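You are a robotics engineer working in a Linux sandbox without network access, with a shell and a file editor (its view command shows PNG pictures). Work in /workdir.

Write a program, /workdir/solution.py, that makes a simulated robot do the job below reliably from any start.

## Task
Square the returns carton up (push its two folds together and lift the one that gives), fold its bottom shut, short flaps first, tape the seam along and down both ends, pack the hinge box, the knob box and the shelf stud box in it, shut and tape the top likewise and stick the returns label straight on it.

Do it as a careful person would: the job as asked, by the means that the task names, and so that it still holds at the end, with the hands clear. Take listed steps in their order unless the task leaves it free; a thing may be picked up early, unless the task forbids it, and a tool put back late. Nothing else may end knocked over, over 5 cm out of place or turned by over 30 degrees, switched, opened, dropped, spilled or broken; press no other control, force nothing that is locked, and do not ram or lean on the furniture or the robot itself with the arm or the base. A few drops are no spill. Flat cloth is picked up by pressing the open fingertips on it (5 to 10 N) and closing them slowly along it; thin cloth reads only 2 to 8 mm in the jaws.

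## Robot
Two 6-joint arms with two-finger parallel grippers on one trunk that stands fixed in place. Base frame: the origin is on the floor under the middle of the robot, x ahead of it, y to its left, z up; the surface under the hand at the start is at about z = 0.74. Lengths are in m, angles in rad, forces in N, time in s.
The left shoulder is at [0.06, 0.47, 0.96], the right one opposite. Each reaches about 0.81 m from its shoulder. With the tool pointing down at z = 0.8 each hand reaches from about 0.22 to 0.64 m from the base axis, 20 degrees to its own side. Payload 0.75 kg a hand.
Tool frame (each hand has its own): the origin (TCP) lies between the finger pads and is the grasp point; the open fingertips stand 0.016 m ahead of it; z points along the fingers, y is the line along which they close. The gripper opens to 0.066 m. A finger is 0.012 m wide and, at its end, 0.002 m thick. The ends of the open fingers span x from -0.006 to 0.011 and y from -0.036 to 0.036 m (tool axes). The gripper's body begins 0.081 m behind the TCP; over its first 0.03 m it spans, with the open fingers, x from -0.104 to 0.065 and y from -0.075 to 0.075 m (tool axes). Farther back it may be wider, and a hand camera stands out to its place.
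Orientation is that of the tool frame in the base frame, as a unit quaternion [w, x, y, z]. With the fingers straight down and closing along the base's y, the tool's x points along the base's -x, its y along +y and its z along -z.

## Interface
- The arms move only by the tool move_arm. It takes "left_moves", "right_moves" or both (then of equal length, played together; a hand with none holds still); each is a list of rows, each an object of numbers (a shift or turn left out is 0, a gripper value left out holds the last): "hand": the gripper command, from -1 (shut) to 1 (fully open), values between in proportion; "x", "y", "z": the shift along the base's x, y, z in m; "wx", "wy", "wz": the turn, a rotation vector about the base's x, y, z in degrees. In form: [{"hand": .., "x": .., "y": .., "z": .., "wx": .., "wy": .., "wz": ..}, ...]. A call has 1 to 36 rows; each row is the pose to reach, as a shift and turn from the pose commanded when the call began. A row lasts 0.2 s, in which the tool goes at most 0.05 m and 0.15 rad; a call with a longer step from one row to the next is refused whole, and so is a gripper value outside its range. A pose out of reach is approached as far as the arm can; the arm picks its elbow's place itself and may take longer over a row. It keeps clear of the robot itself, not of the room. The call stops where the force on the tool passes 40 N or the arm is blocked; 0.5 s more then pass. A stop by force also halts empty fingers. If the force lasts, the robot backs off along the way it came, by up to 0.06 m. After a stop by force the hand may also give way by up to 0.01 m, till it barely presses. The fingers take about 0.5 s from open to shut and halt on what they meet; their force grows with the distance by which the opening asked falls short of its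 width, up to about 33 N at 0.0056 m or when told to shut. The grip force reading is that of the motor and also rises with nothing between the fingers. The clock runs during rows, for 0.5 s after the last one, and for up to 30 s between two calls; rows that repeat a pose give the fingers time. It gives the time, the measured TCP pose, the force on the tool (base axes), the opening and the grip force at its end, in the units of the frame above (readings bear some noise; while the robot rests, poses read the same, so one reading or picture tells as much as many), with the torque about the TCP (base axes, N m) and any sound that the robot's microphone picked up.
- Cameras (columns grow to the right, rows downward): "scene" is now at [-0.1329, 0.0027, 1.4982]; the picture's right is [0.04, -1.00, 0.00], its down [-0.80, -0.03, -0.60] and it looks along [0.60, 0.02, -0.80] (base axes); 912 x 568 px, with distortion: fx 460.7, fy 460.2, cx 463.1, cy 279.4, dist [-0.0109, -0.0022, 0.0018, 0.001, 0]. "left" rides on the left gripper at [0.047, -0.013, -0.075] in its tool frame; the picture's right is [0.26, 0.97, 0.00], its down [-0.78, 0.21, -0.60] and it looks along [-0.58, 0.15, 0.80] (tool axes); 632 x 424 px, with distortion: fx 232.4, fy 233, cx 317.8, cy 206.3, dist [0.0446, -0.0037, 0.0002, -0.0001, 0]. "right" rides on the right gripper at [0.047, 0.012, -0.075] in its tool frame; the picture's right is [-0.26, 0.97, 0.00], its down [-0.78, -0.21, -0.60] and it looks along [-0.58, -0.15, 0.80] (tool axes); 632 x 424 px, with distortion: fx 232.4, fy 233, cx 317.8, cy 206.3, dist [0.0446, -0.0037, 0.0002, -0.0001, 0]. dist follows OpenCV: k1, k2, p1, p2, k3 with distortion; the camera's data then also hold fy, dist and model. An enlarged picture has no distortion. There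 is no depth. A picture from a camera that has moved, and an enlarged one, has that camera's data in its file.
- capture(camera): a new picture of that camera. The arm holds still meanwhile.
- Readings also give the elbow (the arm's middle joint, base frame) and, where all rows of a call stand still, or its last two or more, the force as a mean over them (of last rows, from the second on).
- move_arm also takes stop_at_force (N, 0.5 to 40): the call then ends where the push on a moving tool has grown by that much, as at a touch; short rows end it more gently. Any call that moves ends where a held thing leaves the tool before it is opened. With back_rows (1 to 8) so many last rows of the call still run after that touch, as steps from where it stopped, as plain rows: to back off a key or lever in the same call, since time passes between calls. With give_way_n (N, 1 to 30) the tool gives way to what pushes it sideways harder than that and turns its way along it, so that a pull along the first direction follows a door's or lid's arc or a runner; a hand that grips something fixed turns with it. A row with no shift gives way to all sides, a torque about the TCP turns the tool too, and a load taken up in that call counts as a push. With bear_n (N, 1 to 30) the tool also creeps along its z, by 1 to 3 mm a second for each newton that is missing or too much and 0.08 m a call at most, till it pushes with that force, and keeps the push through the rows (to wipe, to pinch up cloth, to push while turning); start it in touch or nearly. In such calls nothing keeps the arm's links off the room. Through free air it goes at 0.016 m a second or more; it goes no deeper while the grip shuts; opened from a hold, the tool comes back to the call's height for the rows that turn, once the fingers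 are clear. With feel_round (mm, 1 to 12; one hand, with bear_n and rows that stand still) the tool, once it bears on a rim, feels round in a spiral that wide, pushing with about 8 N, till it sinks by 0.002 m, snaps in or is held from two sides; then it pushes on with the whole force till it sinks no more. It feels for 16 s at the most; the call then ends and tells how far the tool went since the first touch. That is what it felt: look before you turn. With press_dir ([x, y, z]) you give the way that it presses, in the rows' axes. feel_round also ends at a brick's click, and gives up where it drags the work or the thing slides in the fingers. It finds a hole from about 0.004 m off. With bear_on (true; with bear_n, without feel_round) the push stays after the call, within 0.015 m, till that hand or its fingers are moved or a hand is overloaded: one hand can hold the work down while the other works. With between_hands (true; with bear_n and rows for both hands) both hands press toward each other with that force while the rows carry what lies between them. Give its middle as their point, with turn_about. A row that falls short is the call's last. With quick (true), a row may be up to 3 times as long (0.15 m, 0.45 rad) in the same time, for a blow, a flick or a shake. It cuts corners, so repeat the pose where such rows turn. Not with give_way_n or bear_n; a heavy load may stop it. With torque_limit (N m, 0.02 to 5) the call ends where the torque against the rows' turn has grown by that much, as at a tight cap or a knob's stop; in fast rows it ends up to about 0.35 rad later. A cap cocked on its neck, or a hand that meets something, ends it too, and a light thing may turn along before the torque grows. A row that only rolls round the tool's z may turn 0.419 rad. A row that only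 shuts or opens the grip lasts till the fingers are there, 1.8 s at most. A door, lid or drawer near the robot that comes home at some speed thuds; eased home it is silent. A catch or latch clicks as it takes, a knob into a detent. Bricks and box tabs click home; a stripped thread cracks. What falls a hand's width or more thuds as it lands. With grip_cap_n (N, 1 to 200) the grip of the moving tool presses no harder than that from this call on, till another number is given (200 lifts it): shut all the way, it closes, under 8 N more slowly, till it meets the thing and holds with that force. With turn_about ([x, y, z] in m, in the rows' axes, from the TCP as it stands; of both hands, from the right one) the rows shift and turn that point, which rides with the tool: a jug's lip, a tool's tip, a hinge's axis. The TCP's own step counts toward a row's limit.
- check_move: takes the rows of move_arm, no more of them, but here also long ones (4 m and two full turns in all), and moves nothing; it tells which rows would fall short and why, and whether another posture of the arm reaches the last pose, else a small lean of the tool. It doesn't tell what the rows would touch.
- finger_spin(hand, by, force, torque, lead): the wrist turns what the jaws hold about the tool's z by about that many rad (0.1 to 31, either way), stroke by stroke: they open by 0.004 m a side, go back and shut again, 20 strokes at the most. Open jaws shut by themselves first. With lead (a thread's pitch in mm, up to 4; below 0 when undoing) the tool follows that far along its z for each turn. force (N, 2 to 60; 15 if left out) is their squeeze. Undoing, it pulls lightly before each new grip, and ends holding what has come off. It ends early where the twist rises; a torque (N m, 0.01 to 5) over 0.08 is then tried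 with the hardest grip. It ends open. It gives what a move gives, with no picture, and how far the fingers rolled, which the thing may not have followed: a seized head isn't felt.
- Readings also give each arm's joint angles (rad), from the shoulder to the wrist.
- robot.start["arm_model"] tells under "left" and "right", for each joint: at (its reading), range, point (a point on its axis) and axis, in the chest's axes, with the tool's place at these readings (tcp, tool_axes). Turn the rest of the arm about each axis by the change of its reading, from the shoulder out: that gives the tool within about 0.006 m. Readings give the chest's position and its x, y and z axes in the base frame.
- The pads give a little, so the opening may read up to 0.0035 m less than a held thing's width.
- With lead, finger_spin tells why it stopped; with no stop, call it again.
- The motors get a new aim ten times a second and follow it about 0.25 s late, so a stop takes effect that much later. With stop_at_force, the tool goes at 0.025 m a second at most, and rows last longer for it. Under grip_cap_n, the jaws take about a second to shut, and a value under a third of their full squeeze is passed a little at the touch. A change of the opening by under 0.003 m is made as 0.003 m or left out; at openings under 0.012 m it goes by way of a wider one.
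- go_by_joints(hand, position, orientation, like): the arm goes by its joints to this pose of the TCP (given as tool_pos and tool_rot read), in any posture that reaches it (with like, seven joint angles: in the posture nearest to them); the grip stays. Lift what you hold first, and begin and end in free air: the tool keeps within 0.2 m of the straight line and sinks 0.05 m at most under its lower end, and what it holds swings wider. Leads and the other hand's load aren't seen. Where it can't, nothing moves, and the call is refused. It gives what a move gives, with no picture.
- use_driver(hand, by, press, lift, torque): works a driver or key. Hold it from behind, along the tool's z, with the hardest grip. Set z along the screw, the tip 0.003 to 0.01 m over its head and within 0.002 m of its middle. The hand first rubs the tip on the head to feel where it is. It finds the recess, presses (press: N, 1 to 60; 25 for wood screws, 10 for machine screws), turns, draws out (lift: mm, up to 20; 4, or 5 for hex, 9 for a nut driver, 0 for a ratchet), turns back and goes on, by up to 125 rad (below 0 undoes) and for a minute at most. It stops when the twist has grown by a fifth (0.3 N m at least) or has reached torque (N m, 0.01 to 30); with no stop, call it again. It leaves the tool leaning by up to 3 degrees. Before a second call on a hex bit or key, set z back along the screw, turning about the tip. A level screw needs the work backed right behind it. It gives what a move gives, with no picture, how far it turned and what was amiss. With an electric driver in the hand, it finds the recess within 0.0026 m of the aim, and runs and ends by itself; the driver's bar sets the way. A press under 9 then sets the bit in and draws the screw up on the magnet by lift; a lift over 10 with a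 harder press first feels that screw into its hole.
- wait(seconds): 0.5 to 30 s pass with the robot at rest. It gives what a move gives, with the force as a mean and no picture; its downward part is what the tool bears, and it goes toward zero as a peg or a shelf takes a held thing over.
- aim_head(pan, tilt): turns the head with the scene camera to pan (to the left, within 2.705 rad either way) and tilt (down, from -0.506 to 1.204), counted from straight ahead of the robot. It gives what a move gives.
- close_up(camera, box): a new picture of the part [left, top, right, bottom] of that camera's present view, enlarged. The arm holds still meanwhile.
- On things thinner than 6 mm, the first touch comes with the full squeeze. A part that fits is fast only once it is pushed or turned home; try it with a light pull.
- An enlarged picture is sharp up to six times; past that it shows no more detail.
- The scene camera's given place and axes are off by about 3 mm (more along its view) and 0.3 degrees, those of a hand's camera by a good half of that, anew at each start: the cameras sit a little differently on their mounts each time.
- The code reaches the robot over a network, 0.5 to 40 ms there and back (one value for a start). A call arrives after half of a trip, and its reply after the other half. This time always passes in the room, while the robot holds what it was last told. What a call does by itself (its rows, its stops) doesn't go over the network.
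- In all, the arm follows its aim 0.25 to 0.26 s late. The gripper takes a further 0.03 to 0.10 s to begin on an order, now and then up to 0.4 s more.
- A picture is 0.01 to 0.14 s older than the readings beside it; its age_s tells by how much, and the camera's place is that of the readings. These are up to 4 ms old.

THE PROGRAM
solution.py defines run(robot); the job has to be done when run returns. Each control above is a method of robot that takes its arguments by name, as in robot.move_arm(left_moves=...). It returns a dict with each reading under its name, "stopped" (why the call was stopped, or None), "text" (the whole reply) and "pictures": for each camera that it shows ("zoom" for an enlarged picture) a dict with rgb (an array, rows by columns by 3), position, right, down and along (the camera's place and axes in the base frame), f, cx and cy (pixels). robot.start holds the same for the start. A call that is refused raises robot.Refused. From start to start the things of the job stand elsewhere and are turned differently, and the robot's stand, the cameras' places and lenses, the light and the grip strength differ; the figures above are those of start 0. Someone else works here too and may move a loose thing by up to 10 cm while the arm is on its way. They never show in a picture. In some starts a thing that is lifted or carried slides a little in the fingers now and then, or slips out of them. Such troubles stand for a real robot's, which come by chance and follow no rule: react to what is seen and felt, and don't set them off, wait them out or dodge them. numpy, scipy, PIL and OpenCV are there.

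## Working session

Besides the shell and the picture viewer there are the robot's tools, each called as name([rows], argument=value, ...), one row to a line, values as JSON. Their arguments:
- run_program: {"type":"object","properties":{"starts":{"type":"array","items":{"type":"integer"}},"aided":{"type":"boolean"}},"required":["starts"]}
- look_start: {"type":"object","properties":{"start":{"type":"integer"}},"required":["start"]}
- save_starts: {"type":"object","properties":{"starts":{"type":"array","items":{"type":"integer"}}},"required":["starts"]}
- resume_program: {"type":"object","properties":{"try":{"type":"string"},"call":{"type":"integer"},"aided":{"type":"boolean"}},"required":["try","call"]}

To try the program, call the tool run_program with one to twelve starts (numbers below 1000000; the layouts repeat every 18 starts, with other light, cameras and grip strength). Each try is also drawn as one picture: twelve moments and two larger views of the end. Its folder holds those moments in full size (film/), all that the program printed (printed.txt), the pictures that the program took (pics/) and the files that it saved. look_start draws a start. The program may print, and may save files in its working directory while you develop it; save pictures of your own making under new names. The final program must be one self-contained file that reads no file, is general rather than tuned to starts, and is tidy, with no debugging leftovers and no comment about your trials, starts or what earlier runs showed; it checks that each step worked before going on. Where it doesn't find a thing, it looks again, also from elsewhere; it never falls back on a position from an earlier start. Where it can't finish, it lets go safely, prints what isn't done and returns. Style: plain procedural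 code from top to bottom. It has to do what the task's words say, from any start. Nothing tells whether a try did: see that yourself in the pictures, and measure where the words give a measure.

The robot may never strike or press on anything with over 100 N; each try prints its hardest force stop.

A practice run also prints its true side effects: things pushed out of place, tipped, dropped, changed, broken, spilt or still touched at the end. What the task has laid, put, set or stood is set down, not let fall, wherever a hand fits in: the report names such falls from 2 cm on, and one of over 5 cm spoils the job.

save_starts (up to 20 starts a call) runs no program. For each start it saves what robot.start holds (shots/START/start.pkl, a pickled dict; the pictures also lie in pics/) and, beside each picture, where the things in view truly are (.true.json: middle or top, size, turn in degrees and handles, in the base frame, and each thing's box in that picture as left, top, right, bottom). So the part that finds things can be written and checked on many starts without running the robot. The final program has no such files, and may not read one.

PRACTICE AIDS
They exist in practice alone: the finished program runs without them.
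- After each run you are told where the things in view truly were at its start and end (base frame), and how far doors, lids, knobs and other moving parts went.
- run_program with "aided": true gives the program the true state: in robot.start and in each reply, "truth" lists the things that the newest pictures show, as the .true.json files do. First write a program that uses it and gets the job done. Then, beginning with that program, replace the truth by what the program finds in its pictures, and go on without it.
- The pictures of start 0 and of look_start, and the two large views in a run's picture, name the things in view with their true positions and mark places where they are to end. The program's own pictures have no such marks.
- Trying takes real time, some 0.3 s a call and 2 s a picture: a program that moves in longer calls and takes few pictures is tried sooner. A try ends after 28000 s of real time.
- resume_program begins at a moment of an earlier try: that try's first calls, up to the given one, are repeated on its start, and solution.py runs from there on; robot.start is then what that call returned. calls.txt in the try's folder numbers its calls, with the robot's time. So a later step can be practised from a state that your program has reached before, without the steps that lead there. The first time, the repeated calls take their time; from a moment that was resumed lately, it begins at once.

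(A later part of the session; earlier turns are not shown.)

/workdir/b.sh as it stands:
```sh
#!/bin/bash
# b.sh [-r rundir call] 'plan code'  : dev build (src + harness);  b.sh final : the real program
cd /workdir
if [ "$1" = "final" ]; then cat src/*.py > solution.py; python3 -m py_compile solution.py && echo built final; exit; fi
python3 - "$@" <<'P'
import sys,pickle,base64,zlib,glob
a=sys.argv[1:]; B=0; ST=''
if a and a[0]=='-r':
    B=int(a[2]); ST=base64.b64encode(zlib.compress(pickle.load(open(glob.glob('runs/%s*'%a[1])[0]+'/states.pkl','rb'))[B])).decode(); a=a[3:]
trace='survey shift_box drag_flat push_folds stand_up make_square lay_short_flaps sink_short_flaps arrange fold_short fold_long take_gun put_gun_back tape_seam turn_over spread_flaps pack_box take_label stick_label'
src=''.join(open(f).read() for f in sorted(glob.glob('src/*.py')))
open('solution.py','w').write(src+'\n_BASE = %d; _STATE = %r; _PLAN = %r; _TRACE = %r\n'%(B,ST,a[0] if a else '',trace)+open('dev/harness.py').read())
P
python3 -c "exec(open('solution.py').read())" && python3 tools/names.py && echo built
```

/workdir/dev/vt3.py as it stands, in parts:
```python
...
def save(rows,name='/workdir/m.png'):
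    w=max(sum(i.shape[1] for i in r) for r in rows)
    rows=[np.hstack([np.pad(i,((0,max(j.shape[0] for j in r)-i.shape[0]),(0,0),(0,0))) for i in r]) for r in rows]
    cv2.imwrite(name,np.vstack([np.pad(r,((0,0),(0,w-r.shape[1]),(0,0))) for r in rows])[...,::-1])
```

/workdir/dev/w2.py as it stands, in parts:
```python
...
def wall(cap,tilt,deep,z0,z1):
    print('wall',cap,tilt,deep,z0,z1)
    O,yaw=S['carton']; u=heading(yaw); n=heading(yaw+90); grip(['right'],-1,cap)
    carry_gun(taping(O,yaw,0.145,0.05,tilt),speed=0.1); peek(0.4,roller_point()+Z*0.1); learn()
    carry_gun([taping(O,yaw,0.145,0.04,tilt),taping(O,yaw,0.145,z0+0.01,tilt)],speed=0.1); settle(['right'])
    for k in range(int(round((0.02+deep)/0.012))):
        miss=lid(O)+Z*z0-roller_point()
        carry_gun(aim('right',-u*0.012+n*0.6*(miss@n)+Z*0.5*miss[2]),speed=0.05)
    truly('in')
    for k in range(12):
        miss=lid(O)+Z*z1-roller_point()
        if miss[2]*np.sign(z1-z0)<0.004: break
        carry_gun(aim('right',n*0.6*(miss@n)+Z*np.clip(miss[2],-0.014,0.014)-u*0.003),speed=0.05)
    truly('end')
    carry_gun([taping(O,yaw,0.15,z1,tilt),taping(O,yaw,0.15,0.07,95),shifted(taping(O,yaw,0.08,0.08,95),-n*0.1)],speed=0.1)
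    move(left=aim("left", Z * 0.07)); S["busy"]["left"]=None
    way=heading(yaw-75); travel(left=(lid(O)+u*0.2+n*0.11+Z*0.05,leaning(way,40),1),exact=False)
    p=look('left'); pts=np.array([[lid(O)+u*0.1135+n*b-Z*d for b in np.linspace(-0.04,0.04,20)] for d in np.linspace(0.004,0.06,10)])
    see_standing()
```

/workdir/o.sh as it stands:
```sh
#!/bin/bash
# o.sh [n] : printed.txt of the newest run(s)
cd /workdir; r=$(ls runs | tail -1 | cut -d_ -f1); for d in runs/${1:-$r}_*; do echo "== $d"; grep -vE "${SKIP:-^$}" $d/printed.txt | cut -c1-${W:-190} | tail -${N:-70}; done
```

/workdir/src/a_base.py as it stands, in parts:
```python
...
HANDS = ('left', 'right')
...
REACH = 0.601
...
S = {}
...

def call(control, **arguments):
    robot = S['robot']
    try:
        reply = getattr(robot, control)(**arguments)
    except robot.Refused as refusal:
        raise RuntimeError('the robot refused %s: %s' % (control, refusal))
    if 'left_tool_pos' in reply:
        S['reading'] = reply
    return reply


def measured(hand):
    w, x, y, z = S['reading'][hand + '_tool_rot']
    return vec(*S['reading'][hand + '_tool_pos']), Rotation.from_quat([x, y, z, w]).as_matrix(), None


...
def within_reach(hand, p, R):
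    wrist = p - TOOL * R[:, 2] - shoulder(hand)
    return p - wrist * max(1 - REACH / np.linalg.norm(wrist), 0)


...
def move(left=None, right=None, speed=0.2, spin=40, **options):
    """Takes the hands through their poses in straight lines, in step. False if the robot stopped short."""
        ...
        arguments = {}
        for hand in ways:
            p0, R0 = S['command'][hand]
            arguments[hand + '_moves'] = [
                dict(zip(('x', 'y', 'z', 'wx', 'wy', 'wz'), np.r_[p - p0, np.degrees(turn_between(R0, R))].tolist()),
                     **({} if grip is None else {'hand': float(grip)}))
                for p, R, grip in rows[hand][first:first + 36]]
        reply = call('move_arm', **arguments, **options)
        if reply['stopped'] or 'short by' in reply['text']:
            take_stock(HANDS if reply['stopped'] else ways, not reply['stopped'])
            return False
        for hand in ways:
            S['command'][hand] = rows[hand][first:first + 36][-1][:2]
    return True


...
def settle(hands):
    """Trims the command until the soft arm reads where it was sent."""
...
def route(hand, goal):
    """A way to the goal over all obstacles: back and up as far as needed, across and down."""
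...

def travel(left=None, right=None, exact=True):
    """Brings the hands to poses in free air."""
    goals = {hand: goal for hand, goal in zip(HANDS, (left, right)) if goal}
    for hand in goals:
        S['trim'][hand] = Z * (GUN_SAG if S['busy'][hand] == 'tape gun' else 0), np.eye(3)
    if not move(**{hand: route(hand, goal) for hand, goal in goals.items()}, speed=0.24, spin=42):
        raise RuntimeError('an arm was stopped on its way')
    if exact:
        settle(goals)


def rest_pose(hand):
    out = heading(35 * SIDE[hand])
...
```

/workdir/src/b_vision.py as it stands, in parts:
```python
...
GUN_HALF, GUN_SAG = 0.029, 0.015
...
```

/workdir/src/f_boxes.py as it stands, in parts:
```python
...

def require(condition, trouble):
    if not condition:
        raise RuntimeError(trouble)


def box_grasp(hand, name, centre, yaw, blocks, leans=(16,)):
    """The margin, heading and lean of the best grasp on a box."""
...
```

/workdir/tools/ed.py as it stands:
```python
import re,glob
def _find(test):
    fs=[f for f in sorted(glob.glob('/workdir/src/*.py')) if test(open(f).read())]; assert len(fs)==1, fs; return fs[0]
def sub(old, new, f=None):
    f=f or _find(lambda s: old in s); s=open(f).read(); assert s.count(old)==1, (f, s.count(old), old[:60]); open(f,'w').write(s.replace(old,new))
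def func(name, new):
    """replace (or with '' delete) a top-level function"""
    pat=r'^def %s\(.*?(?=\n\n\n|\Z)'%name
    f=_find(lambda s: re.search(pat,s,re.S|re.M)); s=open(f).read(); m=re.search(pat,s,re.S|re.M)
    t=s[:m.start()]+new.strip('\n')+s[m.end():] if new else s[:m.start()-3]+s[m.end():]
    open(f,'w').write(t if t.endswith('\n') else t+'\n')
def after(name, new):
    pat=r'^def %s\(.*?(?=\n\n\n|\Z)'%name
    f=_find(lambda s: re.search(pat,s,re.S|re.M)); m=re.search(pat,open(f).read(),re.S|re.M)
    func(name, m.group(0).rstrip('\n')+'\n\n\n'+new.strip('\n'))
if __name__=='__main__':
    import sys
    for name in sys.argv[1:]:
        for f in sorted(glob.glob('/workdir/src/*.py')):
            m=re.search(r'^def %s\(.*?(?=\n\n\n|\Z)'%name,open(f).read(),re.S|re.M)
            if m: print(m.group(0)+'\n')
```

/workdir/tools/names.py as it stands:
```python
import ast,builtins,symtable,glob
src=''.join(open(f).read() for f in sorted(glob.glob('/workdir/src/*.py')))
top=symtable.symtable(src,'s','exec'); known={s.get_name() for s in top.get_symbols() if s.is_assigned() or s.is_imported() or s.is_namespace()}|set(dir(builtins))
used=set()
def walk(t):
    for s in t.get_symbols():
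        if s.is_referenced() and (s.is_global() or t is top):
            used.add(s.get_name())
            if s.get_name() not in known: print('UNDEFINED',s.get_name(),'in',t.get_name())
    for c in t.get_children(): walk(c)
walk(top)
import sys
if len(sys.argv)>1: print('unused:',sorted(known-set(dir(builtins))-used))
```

```bash
cd /workdir && SKIP=carton W=130 ./o.sh | head -9; python3 - <<'P'
from PIL import Image
import glob
fs=sorted(glob.glob(sorted(glob.glob('/workdir/runs/*'))[-1]+'/pics/*left.png'))
m=Image.new('RGB',(1500,700))
for i,f in enumerate(fs[:6]): m.paste(Image.open(f).crop((40,0,360,224)).resize((500,350),Image.LANCZOS).rotate(180),(i%3*500,i//3*350))
m.save('/workdir/m.png')
P
```

```text
== runs/094_start0
wall 15 105 0.055 0.0 -0.03
   in #441 [74  1  7] lag[ 1  4 20] F[6 3 0] M0.27 o21.8 TRUE [67. -6. 10.] t105 sw1 C[5. 3.] 0
   end #445 [ 62   0 -27] lag[2 3 2] F[2 1 5] M0.84 o26.8 TRUE [  9. -15.   9.] t121 sw0 C[5. 3.] 0
   SHORT #448 left hand out of reach, approached as far as the arm can: row 6 (row 6: the arm is stretched; short by 0.011 m and 0
Traceback (most recent call last):
  File "solution.py", line 1912, in run
    exec(_PLAN, globals())
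    ~~~~^^^^^^^^^^^^^^^^^^
```

View /workdir/m.png

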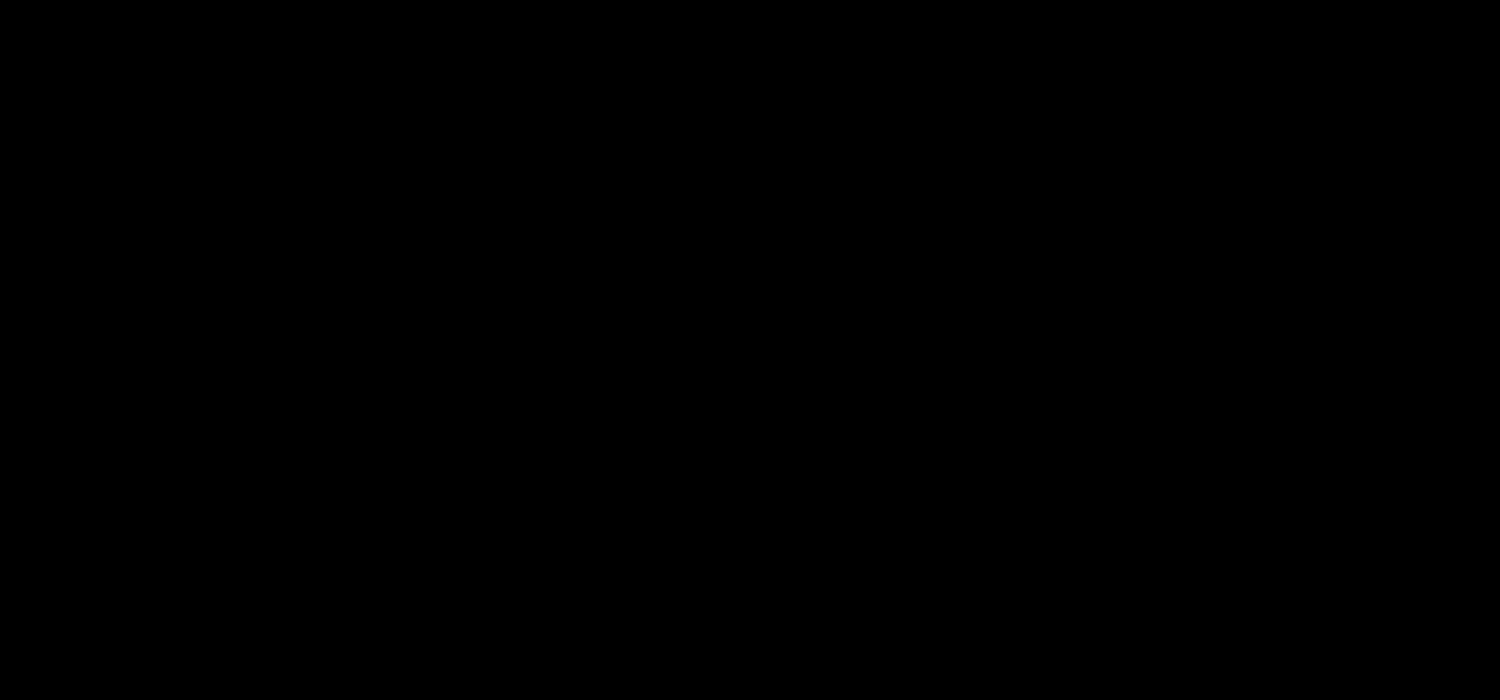

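```bash
cd /workdir && PYTHONPATH=tools python3 - <<'P'
from ed import *
sub('''        if reply['stopped'] or 'short by' in reply['text']:
''','''        S['stopped'] = reply['stopped']
        if reply['stopped'] or 'short by' in reply['text']:
''')
func('travel','''
def travel(left=None, right=None, exact=True):
    """Brings the hands to poses in free air; where an arm falls short of a row, it goes on from there."""
    goals = {hand: goal for hand, goal in zip(HANDS, (left, right)) if goal}
    for _ in range(3):
        for hand in goals:
            S['trim'][hand] = Z * (GUN_SAG if S['busy'][hand] == 'tape gun' else 0), np.eye(3)
        if move(**{hand: route(hand, goal) for hand, goal in goals.items()}, speed=0.24, spin=42):
            return settle(goals if exact else [])
        require(not S['stopped'], 'an arm was stopped on its way')
    require(all(np.linalg.norm(measured(hand)[0] - goal[0]) < 0.025 for hand, goal in goals.items()), 'an arm falls short')
''')
sub("max(1 - REACH / np.linalg.norm(wrist), 0)","max(1 - (REACH - 0.004) / np.linalg.norm(wrist), 0)")
func('require','')
sub('''def call(control, **arguments):''','''def require(condition, trouble):
    if not condition:
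        raise RuntimeError(trouble)


def call(control, **arguments):''')
P
sed -i 's/travel(left=(lid(O)+u\*0.2+n\*0.11+Z\*0.05,leaning(way,40),1),exact=False)/travel(left=(lid(O)+u*0.19+n*0.12+Z*0.04,leaning(way,55),1),exact=False)/' dev/w2.py
./b.sh -r 090 429 "$(cat dev/w2.py)
V['quiet']=1
for cap in (15,17,19):
  for v in ((105,0.055,-0.012,-0.035),(88,0.055,-0.045,-0.015)):
    wall(cap,*v); hold(); travel(right=taping(*S['carton'],0.07,0.06))"
```

```text
built
```

resume_program(try="090_start0", call=429, aided=true)

```text
start 0: the program ran to its end; ended at 597 s after 20 calls; force stops 0; side effects: rt gun is still touched; picture: runs/095_start0/film.png
truly, at the start (base frame, m): returns carton middle [0.375, -0.132, 0.742], turned -90.0 degrees; hinge box middle [0.338, 0.208, 0.759], turned -56.0 degrees; returns carton inside top [0.331, -0.133, 0.818], turned -90.0 degrees; knob box middle [0.325, 0.058, 0.759], turned 24.0 degrees; shelf stud box middle [0.531, 0.038, 0.754], turned 117.0 degrees; returns label middle [0.523, 0.204, 0.815], turned -117.0 degrees; returns carton left wall middle [0.375, -0.097, 0.748], turned to 2.0 degrees (shut 90.0, open 0.0); returns carton left bottom flap middle [0.29, -0.098, 0.748], turned to 0.0 degrees (shut 90.0, open 0.0); returns carton front bottom flap middle [0.287, -0.133, 0.742], turned to 0.0 degrees (shut 90.0, open 0.0); label feeder middle [0.546, 0.193, 0.777], turned -117.0 degrees; returns carton left top flap middle [0.46, -0.097, 0.748], turned to 0.0 degrees (shut 90.0, open 0.0); returns carton front top flap middle [0.464, -0.132, 0.742], turned to 0.0 degrees (shut 90.0, open 0.0); returns carton back wall middle [0.376, -0.282, 0.751], turned to 178.0 degrees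 (shut 90.0, open 0.0); returns carton back bottom flap middle [0.288, -0.283, 0.751], turned to 0.0 degrees (shut 90.0, open 0.0); returns carton back top flap middle [0.465, -0.282, 0.751], turned to 0.0 degrees (shut 90.0, open 0.0)
truly, at the end (base frame, m): returns carton middle [0.386, 0.025, 0.866], turned 176.0 degrees; hinge box middle [0.337, 0.245, 0.759], turned -151.0 degrees; returns carton inside top [0.38, -0.051, 0.911], turned 176.0 degrees; knob box middle [0.294, 0.341, 0.759], turned -150.0 degrees; shelf stud box middle [0.593, 0.322, 0.754], turned 149.0 degrees; returns label middle [0.523, 0.204, 0.815], turned -117.0 degrees; blue tape gun middle [0.505, -0.163, 1.144], turned 114.0 degrees; returns carton left wall middle [0.488, -0.06, 0.866], turned to 87.4 degrees (shut 90.0, open 0.0); returns carton left bottom flap middle [0.45, -0.055, 0.911], turned to 93.1 degrees (shut 90.0, open 0.0); returns carton front bottom flap middle [0.383, -0.013, 0.917], turned to 90.3 degrees (shut 90.0, open 0.0); returns carton left top flap middle [0.489, -0.06, 0.782], turned to -1.2 degrees (shut 90.0, open 0.0); label feeder middle [0.546, 0.193, 0.777], turned -117.0 degrees; returns carton back bottom flap middle [0.37, -0.089, 0.917], turned to 90.3 degrees (shut 90.0, open 0.0); returns carton front top flap middle [0.386, 0.026, 0.778], turned to -0.9 degrees (shut 90.0, open 0.0); returns carton back wall middle [0.367, -0.127, 0.866], turned to 92.6 degrees (shut 90.0, open 0.0); returns carton right bottom flap middle [0.303, -0.047, 0.912], turned to 91.7 degrees (shut 90.0, open 0.0)
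truly, parts that move: returns carton left wall turns from 90 (shut) to 0 (open) degrees: 2 at the start, 2 to 87.4 on the way, 87.4 at the end; returns carton left bottom flap turns from 90 (shut) to 0 (open) degrees: 0 at the start, 0 to 93.1 on the way, 93.1 at the end; returns carton front bottom flap turns from 90 (shut) to 0 (open) degrees: 0 at the start, 0 to 90.3 on the way, 90.3 at the end; returns carton left top flap turns from 90 (shut) to 0 (open) degrees: 0 at the start, -1.2 to 0 on the way, -1.2 at the end; returns carton front top flap turns from 90 (shut) to 0 (open) degrees: 0 at the start, -0.9 to 0 on the way, -0.9 at the end; returns carton back wall turns from 90 (shut) to 0 (open) degrees: 178 at the start, 92.6 to 178 on the way, 92.6 at the end; returns carton back bottom flap turns from 90 (shut) to 0 (open) degrees: 0 at the start, 0 to 90.4 on the way, 90.3 at the end; returns carton back top flap turns from 90 (shut) to 0 (open) degrees: 0 at the start, 0 to 0.9 on the way, 0.9 at the end
wall 15 105 0.055 -0.012 -0.035
   in #441 [ 86  -2 -10] lag[-13  14  32] F[ 8  3 -5] M-0.47 o25.0 TRUE [124.  -2. -24.] t90 sw3 C[2. 6.] 1
   end #444 [ 79   0 -32] lag[-16  14  17] F[ 5  0 -2] M-0.54 o25.6 TRUE [127.   3. -44.] t87 sw5 C[1. 7.] 1
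    ~~~~^^^^^^^^^^^^^^^^^^
  File "<string>", line 27, in <module>
  File "<string>", line 22, in wall
  File "solution.py", line 556, in look
    return sort_colours(picture, wood_colour(picture, at_height(measured(camera)[0], TABLE) + grid))
                                 ~~~~~~~~~~~^^^^^^^^^^^^^^^^^^^^^^^^^^^^^^^^^^^^^^^^^^^^^^^^^^^^^^^
  File "solution.py", line 528, in wood_colour
    raise RuntimeError('the table is not in view')
RuntimeError: the table is not in view

   at error #448 l[0.578 0.037 0.958] lag[-1  3  3] F[-7  4  0] o66 r[ 0.496 -0.165  1.198] lag[ 0  3 26] F[ 5  2 -3] o22
MARK 448 error t=597 real=30 O[ 0.377 -0.051  0.866] y176.0 t[-0. -0. -1.] th87.4 bb=90 fb=90 lb=93 rb=92
```

```bash
cd /workdir && SKIP=carton W=130 ./o.sh | head -7; cat > tools/lv.py <<'P'
from PIL import Image
import glob
fs=sorted(glob.glob(sorted(glob.glob('/workdir/runs/*'))[-1]+'/pics/*left.png'))
m=Image.new('RGB',(1200,560))
for i,f in enumerate(fs[:6]): m.paste(Image.open(f).crop((40,0,360,224)).resize((400,280),Image.LANCZOS).rotate(180),(i%3*400,i//3*280))
m.save('/workdir/m.png')
P
python3 tools/lv.py
```

```text
== runs/095_start0
wall 15 105 0.055 -0.012 -0.035
   in #441 [ 86  -2 -10] lag[-13  14  32] F[ 8  3 -5] M-0.47 o25.0 TRUE [124.  -2. -24.] t90 sw3 C[2. 6.] 1
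   end #444 [ 79   0 -32] lag[-16  14  17] F[ 5  0 -2] M-0.54 o25.6 TRUE [127.   3. -44.] t87 sw5 C[1. 7.] 1
    ~~~~^^^^^^^^^^^^^^^^^^
  File "<string>", line 27, in <module>
  File "<string>", line 22, in wall
```

View /workdir/m.png

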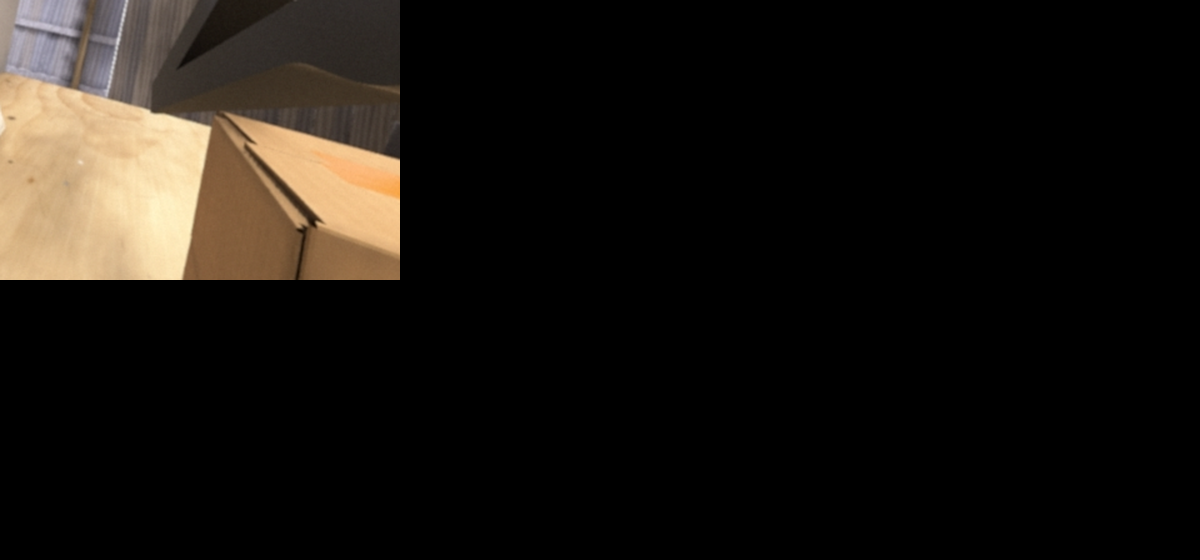

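```bash
cd /workdir && ls src dev tools && wc -c src/*.py && cat b.sh && cat src/a_base.py
```

```text
dev:
clib.py
e1.py
e10.py
e11.py
e12.py
e13.py
e14.py
e15.py
e16.py
e17.py
e18.py
e19.py
e2.py
e20.py
e21.py
e22.py
e23.py
e24.py
e25.py
e26.py
e27.py
e28.py
e29.py
e3.py
e30.py
e31.py
e32.py
e33.py
e34.py
e35.py
e36.py
e37.py
e38.py
e39.py
e4.py
e40.py
e41.py
e42.py
e43.py
e44.py
e45.py
e46.py
e5.py
e6.py
e7.py
e8.py
e9.py
g1.py
g2.py
g3.py
g4.py
g5.py
g6.py
glib.py
harness.py
harness_old.py
kin.py
layouts.pkl
lib0.py
mklay.py
pl1.py
pl2.py
pl3.py
pl4.py
pl5.py
s1.py
t.py
vt1.py
vt2.py
vt3.py
w1.py
w2.py
why.py
x1.py

src:
a_base.py
b_vision.py
c_poses.py
d_places.py
e_find.py
f_boxes.py
g_bottom.py
h_tape.py
i_tape.py
j_pack.py
z_run.py

tools:
ed.py
grid.py
last.sh
lv.py
mont.py
names.py
ortho.py
ortho0.py
rect.py
17815 src/a_base.py
16844 src/b_vision.py
10327 src/c_poses.py
 5119 src/d_places.py
 4283 src/e_find.py
 6594 src/f_boxes.py
12049 src/g_bottom.py
 1323 src/h_tape.py
 4478 src/i_tape.py
 1369 src/j_pack.py
  229 src/z_run.py
80430 total
#!/bin/bash
# b.sh [-r rundir call] 'plan code'  : dev build (src + harness);  b.sh final : the real program
cd /workdir
if [ "$1" = "final" ]; then cat src/*.py > solution.py; python3 -m py_compile solution.py && echo built final; exit; fi
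python3 - "$@" <<'P'
import sys,pickle,base64,zlib,glob
a=sys.argv[1:]; B=0; ST=''
if a and a[0]=='-r':
    B=int(a[2]); ST=base64.b64encode(zlib.compress(pickle.load(open(glob.glob('runs/%s*'%a[1])[0]+'/states.pkl','rb'))[B])).decode(); a=a[3:]
trace='survey shift_box drag_flat push_folds stand_up make_square lay_short_flaps sink_short_flaps arrange fold_short fold_long take_gun put_gun_back tape_seam turn_over spread_flaps pack_box take_label stick_label'
src=''.join(open(f).read() for f in sorted(glob.glob('src/*.py')))
open('solution.py','w').write(src+'\n_BASE = %d; _STATE = %r; _PLAN = %r; _TRACE = %r\n'%(B,ST,a[0] if a else '',trace)+open('dev/harness.py').read())
P
python3 -c "exec(open('solution.py').read())" && python3 tools/names.py && echo built
"""Squares up, packs, tapes and labels a returns carton with two arms.

Lengths are in metres and angles in degrees, joint angles in radians. A pose is
(TCP position, tool axes as columns, gripper command or None). For the carton,
u runs along its seam and n points to the left of u. A step that cannot go on
raises RuntimeError; run() then lets go and prints what is left undone.
"""
import cv2
import numpy as np
from scipy.optimize import minimize
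from scipy.spatial.transform import Rotation

X, Y, Z = np.eye(3)
FLAT = np.array([1.0, 1.0, 0.0])
HANDS = ('left', 'right')
SIDE = {'left': 1, 'right': -1}
TABLE = 0.74

# The arm: upper arm, forearm, wrist to TCP, and the bend in the upper arm.
UPPER, FORE, TOOL, BEND = 0.3059, 0.3, 0.2, 0.1974
REACH = 0.601
TIP = np.array([0.0, 0.0, 0.016])
TIP_EDGE = np.array([0.011, 0.0, 0.016])
GRIPPER = np.array(
    [(x, s * y, z) for s in (1, -1) for x, y, z in (
        (0.03, 0.075, -0.081), (-0.03, 0.075, -0.081), (0.03, 0.075, -0.105), (-0.03, 0.075, -0.105),
        (0.065, 0.025, -0.075), (-0.104, 0.022, -0.081), (-0.12, 0.022, -0.14), (-0.065, 0.022, -0.1),
        (0.04, 0.04, -0.16), (0.04, 0.04, -0.23), (-0.04, 0.04, -0.23))])
FINGERS = np.array(
    [(x, s * y, z) for s in (1, -1) for x, y, z in (
        (0.002, 0.003, 0.016), (0.002, 0.01, -0.02), (0.025, 0.018, -0.055), (-0.025, 0.018, -0.055))])

# The robot, its last readings, the commanded poses and all that has been seen.
S = {}


# ---------------------------------------------------------------- geometry

def vec(*values):
    return np.array(values, float)


def unit(v):
    return np.asarray(v, float) / np.linalg.norm(v)


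def sin(degrees):
    return np.sin(np.radians(degrees))


def cos(degrees):
    return np.cos(np.radians(degrees))


def heading(degrees):
    return vec(cos(degrees), sin(degrees), 0)


def bearing(v):
    return np.degrees(np.arctan2(v[1], v[0]))


def wrap(degrees, period=360):
    return (degrees + period / 2) % period - period / 2


def turn(axis, degrees):
    return Rotation.from_rotvec(unit(axis) * np.radians(degrees)).as_matrix()


def turn_between(a, b):
    """Rotation vector (radians) that takes axes a to axes b."""
    return Rotation.from_matrix(b @ a.T).as_rotvec()


def part_turn(a, b, share):
    return Rotation.from_rotvec(turn_between(a, b) * share).as_matrix() @ a


def at_height(p, z):
    return vec(p[0], p[1], z)


def axes(z, x):
    """Tool axes with the fingers along z and the tool's x as near to x as can be."""
    z = unit(z)
    x = unit(x - z * (x @ z))
    return np.column_stack([x, np.cross(z, x), z])


def leaning(way, lean):
    """Fingers down, tipped by lean toward the level direction way, closing across it."""
    return axes(way * sin(lean) - Z * cos(lean), -way * cos(lean) - Z * sin(lean))


def tip_at(point, R, grip=None, spot=TIP):
    """The pose that puts a spot of the tool on a point."""
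    return point - R @ spot, R, grip


def shifted(pose, by):
    return pose[0] + by, pose[1], pose[2]


def gripping(pose, grip):
    return pose[0], pose[1], grip


def jaws(width):
    """Gripper command for an opening."""
    return float(np.clip(width / 0.033 - 1, -1, 1))


# ------------------------------------------------- kinematics and clearance

def shoulder(hand):
    return vec(0.06, 0.47 * SIDE[hand], 0.96)


def joints(hand, P, R):
    """Azimuth, the slopes of upper arm and forearm and the three wrist angles; and the wrist's distance."""
    wrist = P - TOOL * R[..., 2] - shoulder(hand)
    reach = np.linalg.norm(wrist, axis=-1)
    d = np.clip(reach, 0.05, UPPER + FORE - 1e-4)
    azimuth = np.arctan2(wrist[..., 1], wrist[..., 0])
    slope = np.arctan2(np.hypot(wrist[..., 0], wrist[..., 1]), wrist[..., 2])
    upper = slope - np.arccos((UPPER ** 2 + d * d - FORE ** 2) / (2 * UPPER * d))
    fore = slope + np.arccos((FORE ** 2 + d * d - UPPER ** 2) / (2 * FORE * d))
    base = Rotation.from_euler('ZY', np.stack([azimuth, fore], -1).reshape(-1, 2)).as_matrix()
    M = np.swapaxes(base.reshape(azimuth.shape + (3, 3)), -1, -2) @ R
    return np.stack([azimuth, upper, fore, np.arctan2(M[..., 1, 2], M[..., 0, 2]),
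                     np.arccos(np.clip(M[..., 2, 2], -1, 1)), np.arctan2(M[..., 2, 1], -M[..., 2, 0])], -1), reach


def tool_poses(hand, q):
    R = (Rotation.from_euler('ZY', q[:, [0, 2]]) * Rotation.from_euler('ZYZ', q[:, 3:])).as_matrix()
    out = UPPER * np.sin(q[:, 1]) + FORE * np.sin(q[:, 2])
    up = UPPER * np.cos(q[:, 1]) + FORE * np.cos(q[:, 2])
    return shoulder(hand) + np.stack([out * np.cos(q[:, 0]), out * np.sin(q[:, 0]), up], -1) + TOOL * R[..., 2], R


def block(centre, yaw, length, width, top):
    """An obstacle that stands on the table."""
    return vec(centre[0], centre[1], yaw, length / 2, width / 2, top)


def distance(points, blocks):
    """Distance of each point from the nearest block, below zero inside."""
    nearest = np.full(points.shape[:-1], 1.0)
    for x, y, yaw, a, b, top in blocks:
        dx, dy = points[..., 0] - x, points[..., 1] - y
        gaps = np.stack([np.abs(dx * cos(yaw) + dy * sin(yaw)) - a,
                         np.abs(dy * cos(yaw) - dx * sin(yaw)) - b, points[..., 2] - top])
        nearest = np.minimum(nearest, np.sqrt((np.maximum(gaps, 0) ** 2).sum(0)) + np.minimum(gaps.max(0), 0))
    return nearest


def clearance(points, blocks, shifts):
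    """Least distance of the points from the blocks, up to 0.04, for each level shift of them all."""
    least = np.full(len(shifts), 0.04)
    for one in blocks:
        low = points[points[:, 2] < one[5] + 0.04]
        if len(low) and len(shifts):
            least = np.minimum(least, distance(low + shifts[:, None], [one]).min(1))
    return least


def obstacles(*but):
    return [b for name, blocks in S['blocks'].items() if name not in but for b in blocks]


def hand_points(poses, load=()):
    """Points on the gripper, and on what it holds, for each pose."""
    clouds = []
    for p, R, grip in poses:
        fingers = FINGERS + np.sign(FINGERS) * Y * 0.0165 * (1 + (1 if grip is None else grip))
        clouds.append(p + np.vstack([GRIPPER, fingers, np.reshape(load, (-1, 3))]) @ R.T)
    return np.array(clouds)


def ease(hand, poses, blocks=(), shifts=np.zeros((1, 3)), load=()):
    """Least margin of the poses to the arm's limits and to the blocks, for each shift of them all."""
    P = np.array([pose[0] for pose in poses]) + shifts[:, None]
    q, reach = joints(hand, P, np.array([pose[1] for pose in poses]))
    margin = np.min([REACH - reach, reach - 0.2, 0.15 * (3.0 - np.abs(q[..., 3])),
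                     0.15 * (3.0 - np.abs(q[..., 5])), 0.15 * (2.17 - q[..., 4]), 0.15 * (q[..., 4] - 0.15),
                     0.15 * (1.21 + BEND - q[..., 1])], axis=(0, 2))
    hopeful = margin > -0.02
    points = hand_points(poses, load).reshape(-1, 3)
    margin[hopeful] = np.minimum(margin[hopeful], clearance(points, blocks, shifts[hopeful]))
    return margin


def easiest(hand, ways, blocks):
    """The margin of the way, a list of poses, that suits the arm best, and its number; earlier ones go first."""
    margins = [min(ease(hand, way, blocks)[0], 0.02) for way in ways]
    return max(margins), int(np.argmax(margins))


# ------------------------------------------------------------------ motion

def require(condition, trouble):
    if not condition:
        raise RuntimeError(trouble)


def call(control, **arguments):
    robot = S['robot']
    try:
        reply = getattr(robot, control)(**arguments)
    except robot.Refused as refusal:
        raise RuntimeError('the robot refused %s: %s' % (control, refusal))
    if 'left_tool_pos' in reply:
        S['reading'] = reply
    return reply


def measured(hand):
    w, x, y, z = S['reading'][hand + '_tool_rot']
    return vec(*S['reading'][hand + '_tool_pos']), Rotation.from_quat([x, y, z, w]).as_matrix(), None


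def opening(hand):
    return S['reading'][hand + '_opening']


def aim(hand, by=(0, 0, 0), grip=None):
    """The pose that the hand was last sent to, without its trim, shifted by some."""
    (p, R), (dp, dR) = S['command'][hand], S['trim'][hand]
    return p - dp + by, dR.T @ R, grip


def lag(hand):
    """How far the working point, the TCP or the tape gun's roller, is held back from its command."""
    spot = roller_in_hand() if S['busy'][hand] == 'tape gun' else np.zeros(3)
    (p, R), (at, has, _) = S['command'][hand], measured(hand)
    return p - at + (R - has) @ spot


def within_reach(hand, p, R):
    wrist = p - TOOL * R[:, 2] - shoulder(hand)
    return p - wrist * max(1 - (REACH - 0.004) / np.linalg.norm(wrist), 0)


def take_stock(hands, fell_short):
    """After a stop the command is the measured pose; after a row that fell short it has to be set so."""
    for hand in hands:
        S['command'][hand], S['trim'][hand] = measured(hand)[:2], (np.zeros(3), np.eye(3))
        if fell_short:
            try:
                call('go_by_joints', hand=hand, position=list(S['reading'][hand + '_tool_pos']),
                     orientation=list(S['reading'][hand + '_tool_rot']), like=list(S['reading'][hand + '_joint angles']))
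            except RuntimeError as refusal:
                print(refusal)


def move(left=None, right=None, speed=0.2, spin=40, **options):
    """Takes the hands through their poses in straight lines, in step. False if the robot stopped short."""
    ways = {hand: way if isinstance(way, list) else [way] for hand, way in zip(HANDS, (left, right)) if way}
    rows = {hand: [] for hand in ways}
    last = {hand: S['command'][hand] for hand in ways}
    for i in range(max(map(len, ways.values()))):
        goals = {}
        for hand, way in ways.items():
            p, R, grip = way[min(i, len(way) - 1)]
            R = S['trim'][hand][1] @ R
            goals[hand] = within_reach(hand, p + S['trim'][hand][0], R), R, grip
        steps = max(1, int(np.ceil(5 * max(
            max(np.linalg.norm(p - last[hand][0]) / speed,
                np.degrees(np.linalg.norm(turn_between(last[hand][1], R))) / spin)
            for hand, (p, R, _) in goals.items()) - 1e-6)))
        for hand, (p, R, grip) in goals.items():
            p0, R0 = last[hand]
            rows[hand] += [(p0 + (p - p0) * k / steps, part_turn(R0, R, k / steps), grip) for k in range(1, steps + 1)]
            last[hand] = p, R
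    for first in range(0, max(map(len, rows.values())), 36):
        arguments = {}
        for hand in ways:
            p0, R0 = S['command'][hand]
            arguments[hand + '_moves'] = [
                dict(zip(('x', 'y', 'z', 'wx', 'wy', 'wz'), np.r_[p - p0, np.degrees(turn_between(R0, R))].tolist()),
                     **({} if grip is None else {'hand': float(grip)}))
                for p, R, grip in rows[hand][first:first + 36]]
        reply = call('move_arm', **arguments, **options)
        S['stopped'] = reply['stopped']
        if reply['stopped'] or 'short by' in reply['text']:
            take_stock(HANDS if reply['stopped'] else ways, not reply['stopped'])
            return False
        for hand in ways:
            S['command'][hand] = rows[hand][first:first + 36][-1][:2]
    return True


def move_both(pairs, **options):
    return move([pair[0] for pair in pairs], [pair[1] for pair in pairs], **options)


def nudge(hands, by, **options):
    return move(**{hand: aim(hand, by) for hand in hands}, **options)


def grip(hands, command, force=200):
    return move(**{hand: [aim(hand, grip=command)] * 5 for hand in hands}, grip_cap_n=force)


def retrim(hand, dp, dR=np.eye(3)):
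    """Adds to the offset that the hand's later poses get, and gives the pose to send it to anew."""
    goal = aim(hand)
    S['trim'][hand] = S['trim'][hand][0] + dp, dR @ S['trim'][hand][1]
    return goal


def settle(hands):
    """Trims the command until the soft arm reads where it was sent."""
    for _ in range(2):
        goals = {}
        for hand in hands:
            (p, R, _), (at, has, _) = aim(hand), measured(hand)
            if np.linalg.norm(p - at) > 0.003 or np.linalg.norm(turn_between(has, R)) > 0.03:
                goals[hand] = retrim(hand, np.clip(p - at, -0.035, 0.035), R @ has.T)
        if not goals:
            return
        move(**goals)


def bear_through(pairs, most):
    """Takes both hands through their poses under a load, making up for their give. False if that passes most."""
    for pair in pairs:
        if not move_both([pair], speed=0.06) or max(np.linalg.norm(lag(hand)) for hand in HANDS) > most:
            return False
        for hand in HANDS:
            retrim(hand, 0.7 * (aim(hand)[0] - measured(hand)[0]))
    return True


def posture(hand, pose, bent_back=False):
    """Joint angles for a pose, with the wrist bent the usual way or back."""
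    q = joints(hand, *pose[:2])[0]
    return np.r_[q[:3], q[3] - np.pi * np.sign(q[3]), -q[4], q[5] - np.pi * np.sign(q[5])] if bent_back else q


def swing(hand, a, b):
    """Poses, a row apart, from one posture to another with all joints turning evenly."""
    P, R = tool_poses(hand, np.linspace(a, b, 101))
    turns = Rotation.from_matrix(R[1:] @ np.swapaxes(R[:-1], 1, 2)).magnitude()
    rows = np.cumsum(np.r_[0, np.maximum(np.linalg.norm(np.diff(P, axis=0), axis=1) / 0.045, turns / 0.14)])
    shares = np.interp(np.linspace(0, rows[-1], int(rows[-1]) + 2)[1:], rows, np.linspace(0, 1, 101))
    return [(p, R, None) for p, R in zip(*tool_poses(hand, a + np.outer(shares, b - a)))]


def raised(hand, pose, by):
    """The pose lifted, and drawn in toward the shoulder as far as the reach demands."""
    wrist = pose[0] + Z * by - TOOL * pose[1][:, 2] - shoulder(hand)
    excess = np.hypot(*wrist[:2]) - np.sqrt(max((REACH - 0.005) ** 2 - wrist[2] ** 2, 0.04))
    return shifted(pose, Z * by - unit(wrist * FLAT) * max(excess, 0)) if by else pose


def route(hand, goal):
    """A way to the goal over all obstacles: back and up as far as needed, across and down."""
    start, load, bent_back = aim(hand), S['load'][hand], S['reading'][hand + '_joint angles'][5] < 0
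    blocks = obstacles() + [block(X, 0, 4, 4, TABLE)]
    room = lambda clouds: distance(clouds, blocks).min(1)
    thirds = lambda rows: np.concatenate([rows[:-1] + np.diff(rows, axis=0) * k / 3 for k in (1, 2, 3)])
    lifts = ((0, 0), (0.05, 0), (0.04, 0.04), (0.1, 0), (0.1, 0.04), (0.17, 0), (0.16, 0.04), (0.25, 0))
    best = None
    for ends in sorted(((a, b) for a in lifts for b in lifts), key=np.sum):
        over = [raised(hand, shifted(pose, -back * pose[1][:, 2]), up) for pose, (up, back) in zip((start, goal), ends)]
        stations = [posture(hand, start, bent_back), posture(hand, over[0], bent_back),
                    posture(hand, over[1]), posture(hand, goal)]
        way = [start] + [pose for a, b in zip(stations, stations[1:]) if (a != b).any() for pose in swing(hand, a, b)] + [goal]
        places = thirds(np.array([pose[0] for pose in way]))
        wanted = [room(hand_points([pose], load)) - 0.004 + 0.25 * np.linalg.norm((places - pose[0]) * FLAT, axis=1)
                  for pose in (start, goal)]
        lack = np.maximum(np.minimum(np.minimum(*wanted), 0.035) - room(thirds(hand_points(way, load))), 0)
        fault = np.linalg.norm(lack) - 3 * min(ease(hand, over)[0] + 0.02, 0)
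        if best is None or fault < best[0] - 0.002:
            best = fault, way
        if fault < 0.002:
            break
    return [gripping(pose, goal[2]) for pose in best[1][1:]]


def travel(left=None, right=None, exact=True):
    """Brings the hands to poses in free air; where an arm falls short of a row, it goes on from there."""
    goals = {hand: goal for hand, goal in zip(HANDS, (left, right)) if goal}
    for _ in range(3):
        for hand in goals:
            S['trim'][hand] = Z * (GUN_SAG if S['busy'][hand] == 'tape gun' else 0), np.eye(3)
        if move(**{hand: route(hand, goal) for hand, goal in goals.items()}, speed=0.24, spin=42):
            return settle(goals if exact else [])
        require(not S['stopped'], 'an arm was stopped on its way')
    require(all(np.linalg.norm(measured(hand)[0] - goal[0]) < 0.025 for hand, goal in goals.items()), 'an arm falls short')


def rest_pose(hand):
    out = heading(35 * SIDE[hand])
    return at_height(shoulder(hand) + out * 0.27, 1.03), leaning(out, 0), 1


def stand_clear(hands=HANDS):
    travel(**{hand: rest_pose(hand) for hand in hands}, exact=False)


def press(hands, way, depth, most=0.08):
    """Advances the hands from free air until each has stalled and is held back by depth. False if one meets nothing.

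    An arm at rest may stick for the first 0.02 of its command, so that much is not taken for a touch.
    """
    held, step = {hand: -0.02 for hand in hands}, max(depth / 2, 0.004)
    for _ in range(int(most / step) + 1):
        steps = {hand: np.clip(depth - held[hand], 0.003, step) for hand in hands if held[hand] < depth - 0.001}
        if not steps:
            return True
        before = {hand: lag(hand) @ way for hand in steps}
        if not move(**{hand: aim(hand, way * steps[hand]) for hand in steps}, speed=0.05):
            break
        for hand in steps:
            grown = lag(hand) @ way - before[hand]
            held[hand] = held[hand] + grown if grown > steps[hand] * 0.45 or held[hand] > 0.006 else 0
    return False


def start_up(robot):
    S.update(robot=robot, reading=robot.start, load={hand: () for hand in HANDS},
             busy={hand: None for hand in HANDS})
    S['gun in hand'] = GUN_AS_TAKEN
    S['command'] = {hand: measured(hand)[:2] for hand in HANDS}
    S['trim'] = {hand: (np.zeros(3), np.eye(3)) for hand in HANDS}
    S['blocks'] = {'robot': [block((-0.1, 0), 0, 0.57, 1.4, 0.83)]
                   + [block(shoulder(hand), 0, 0.14, 0.14, 1.0) for hand in HANDS]}
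```

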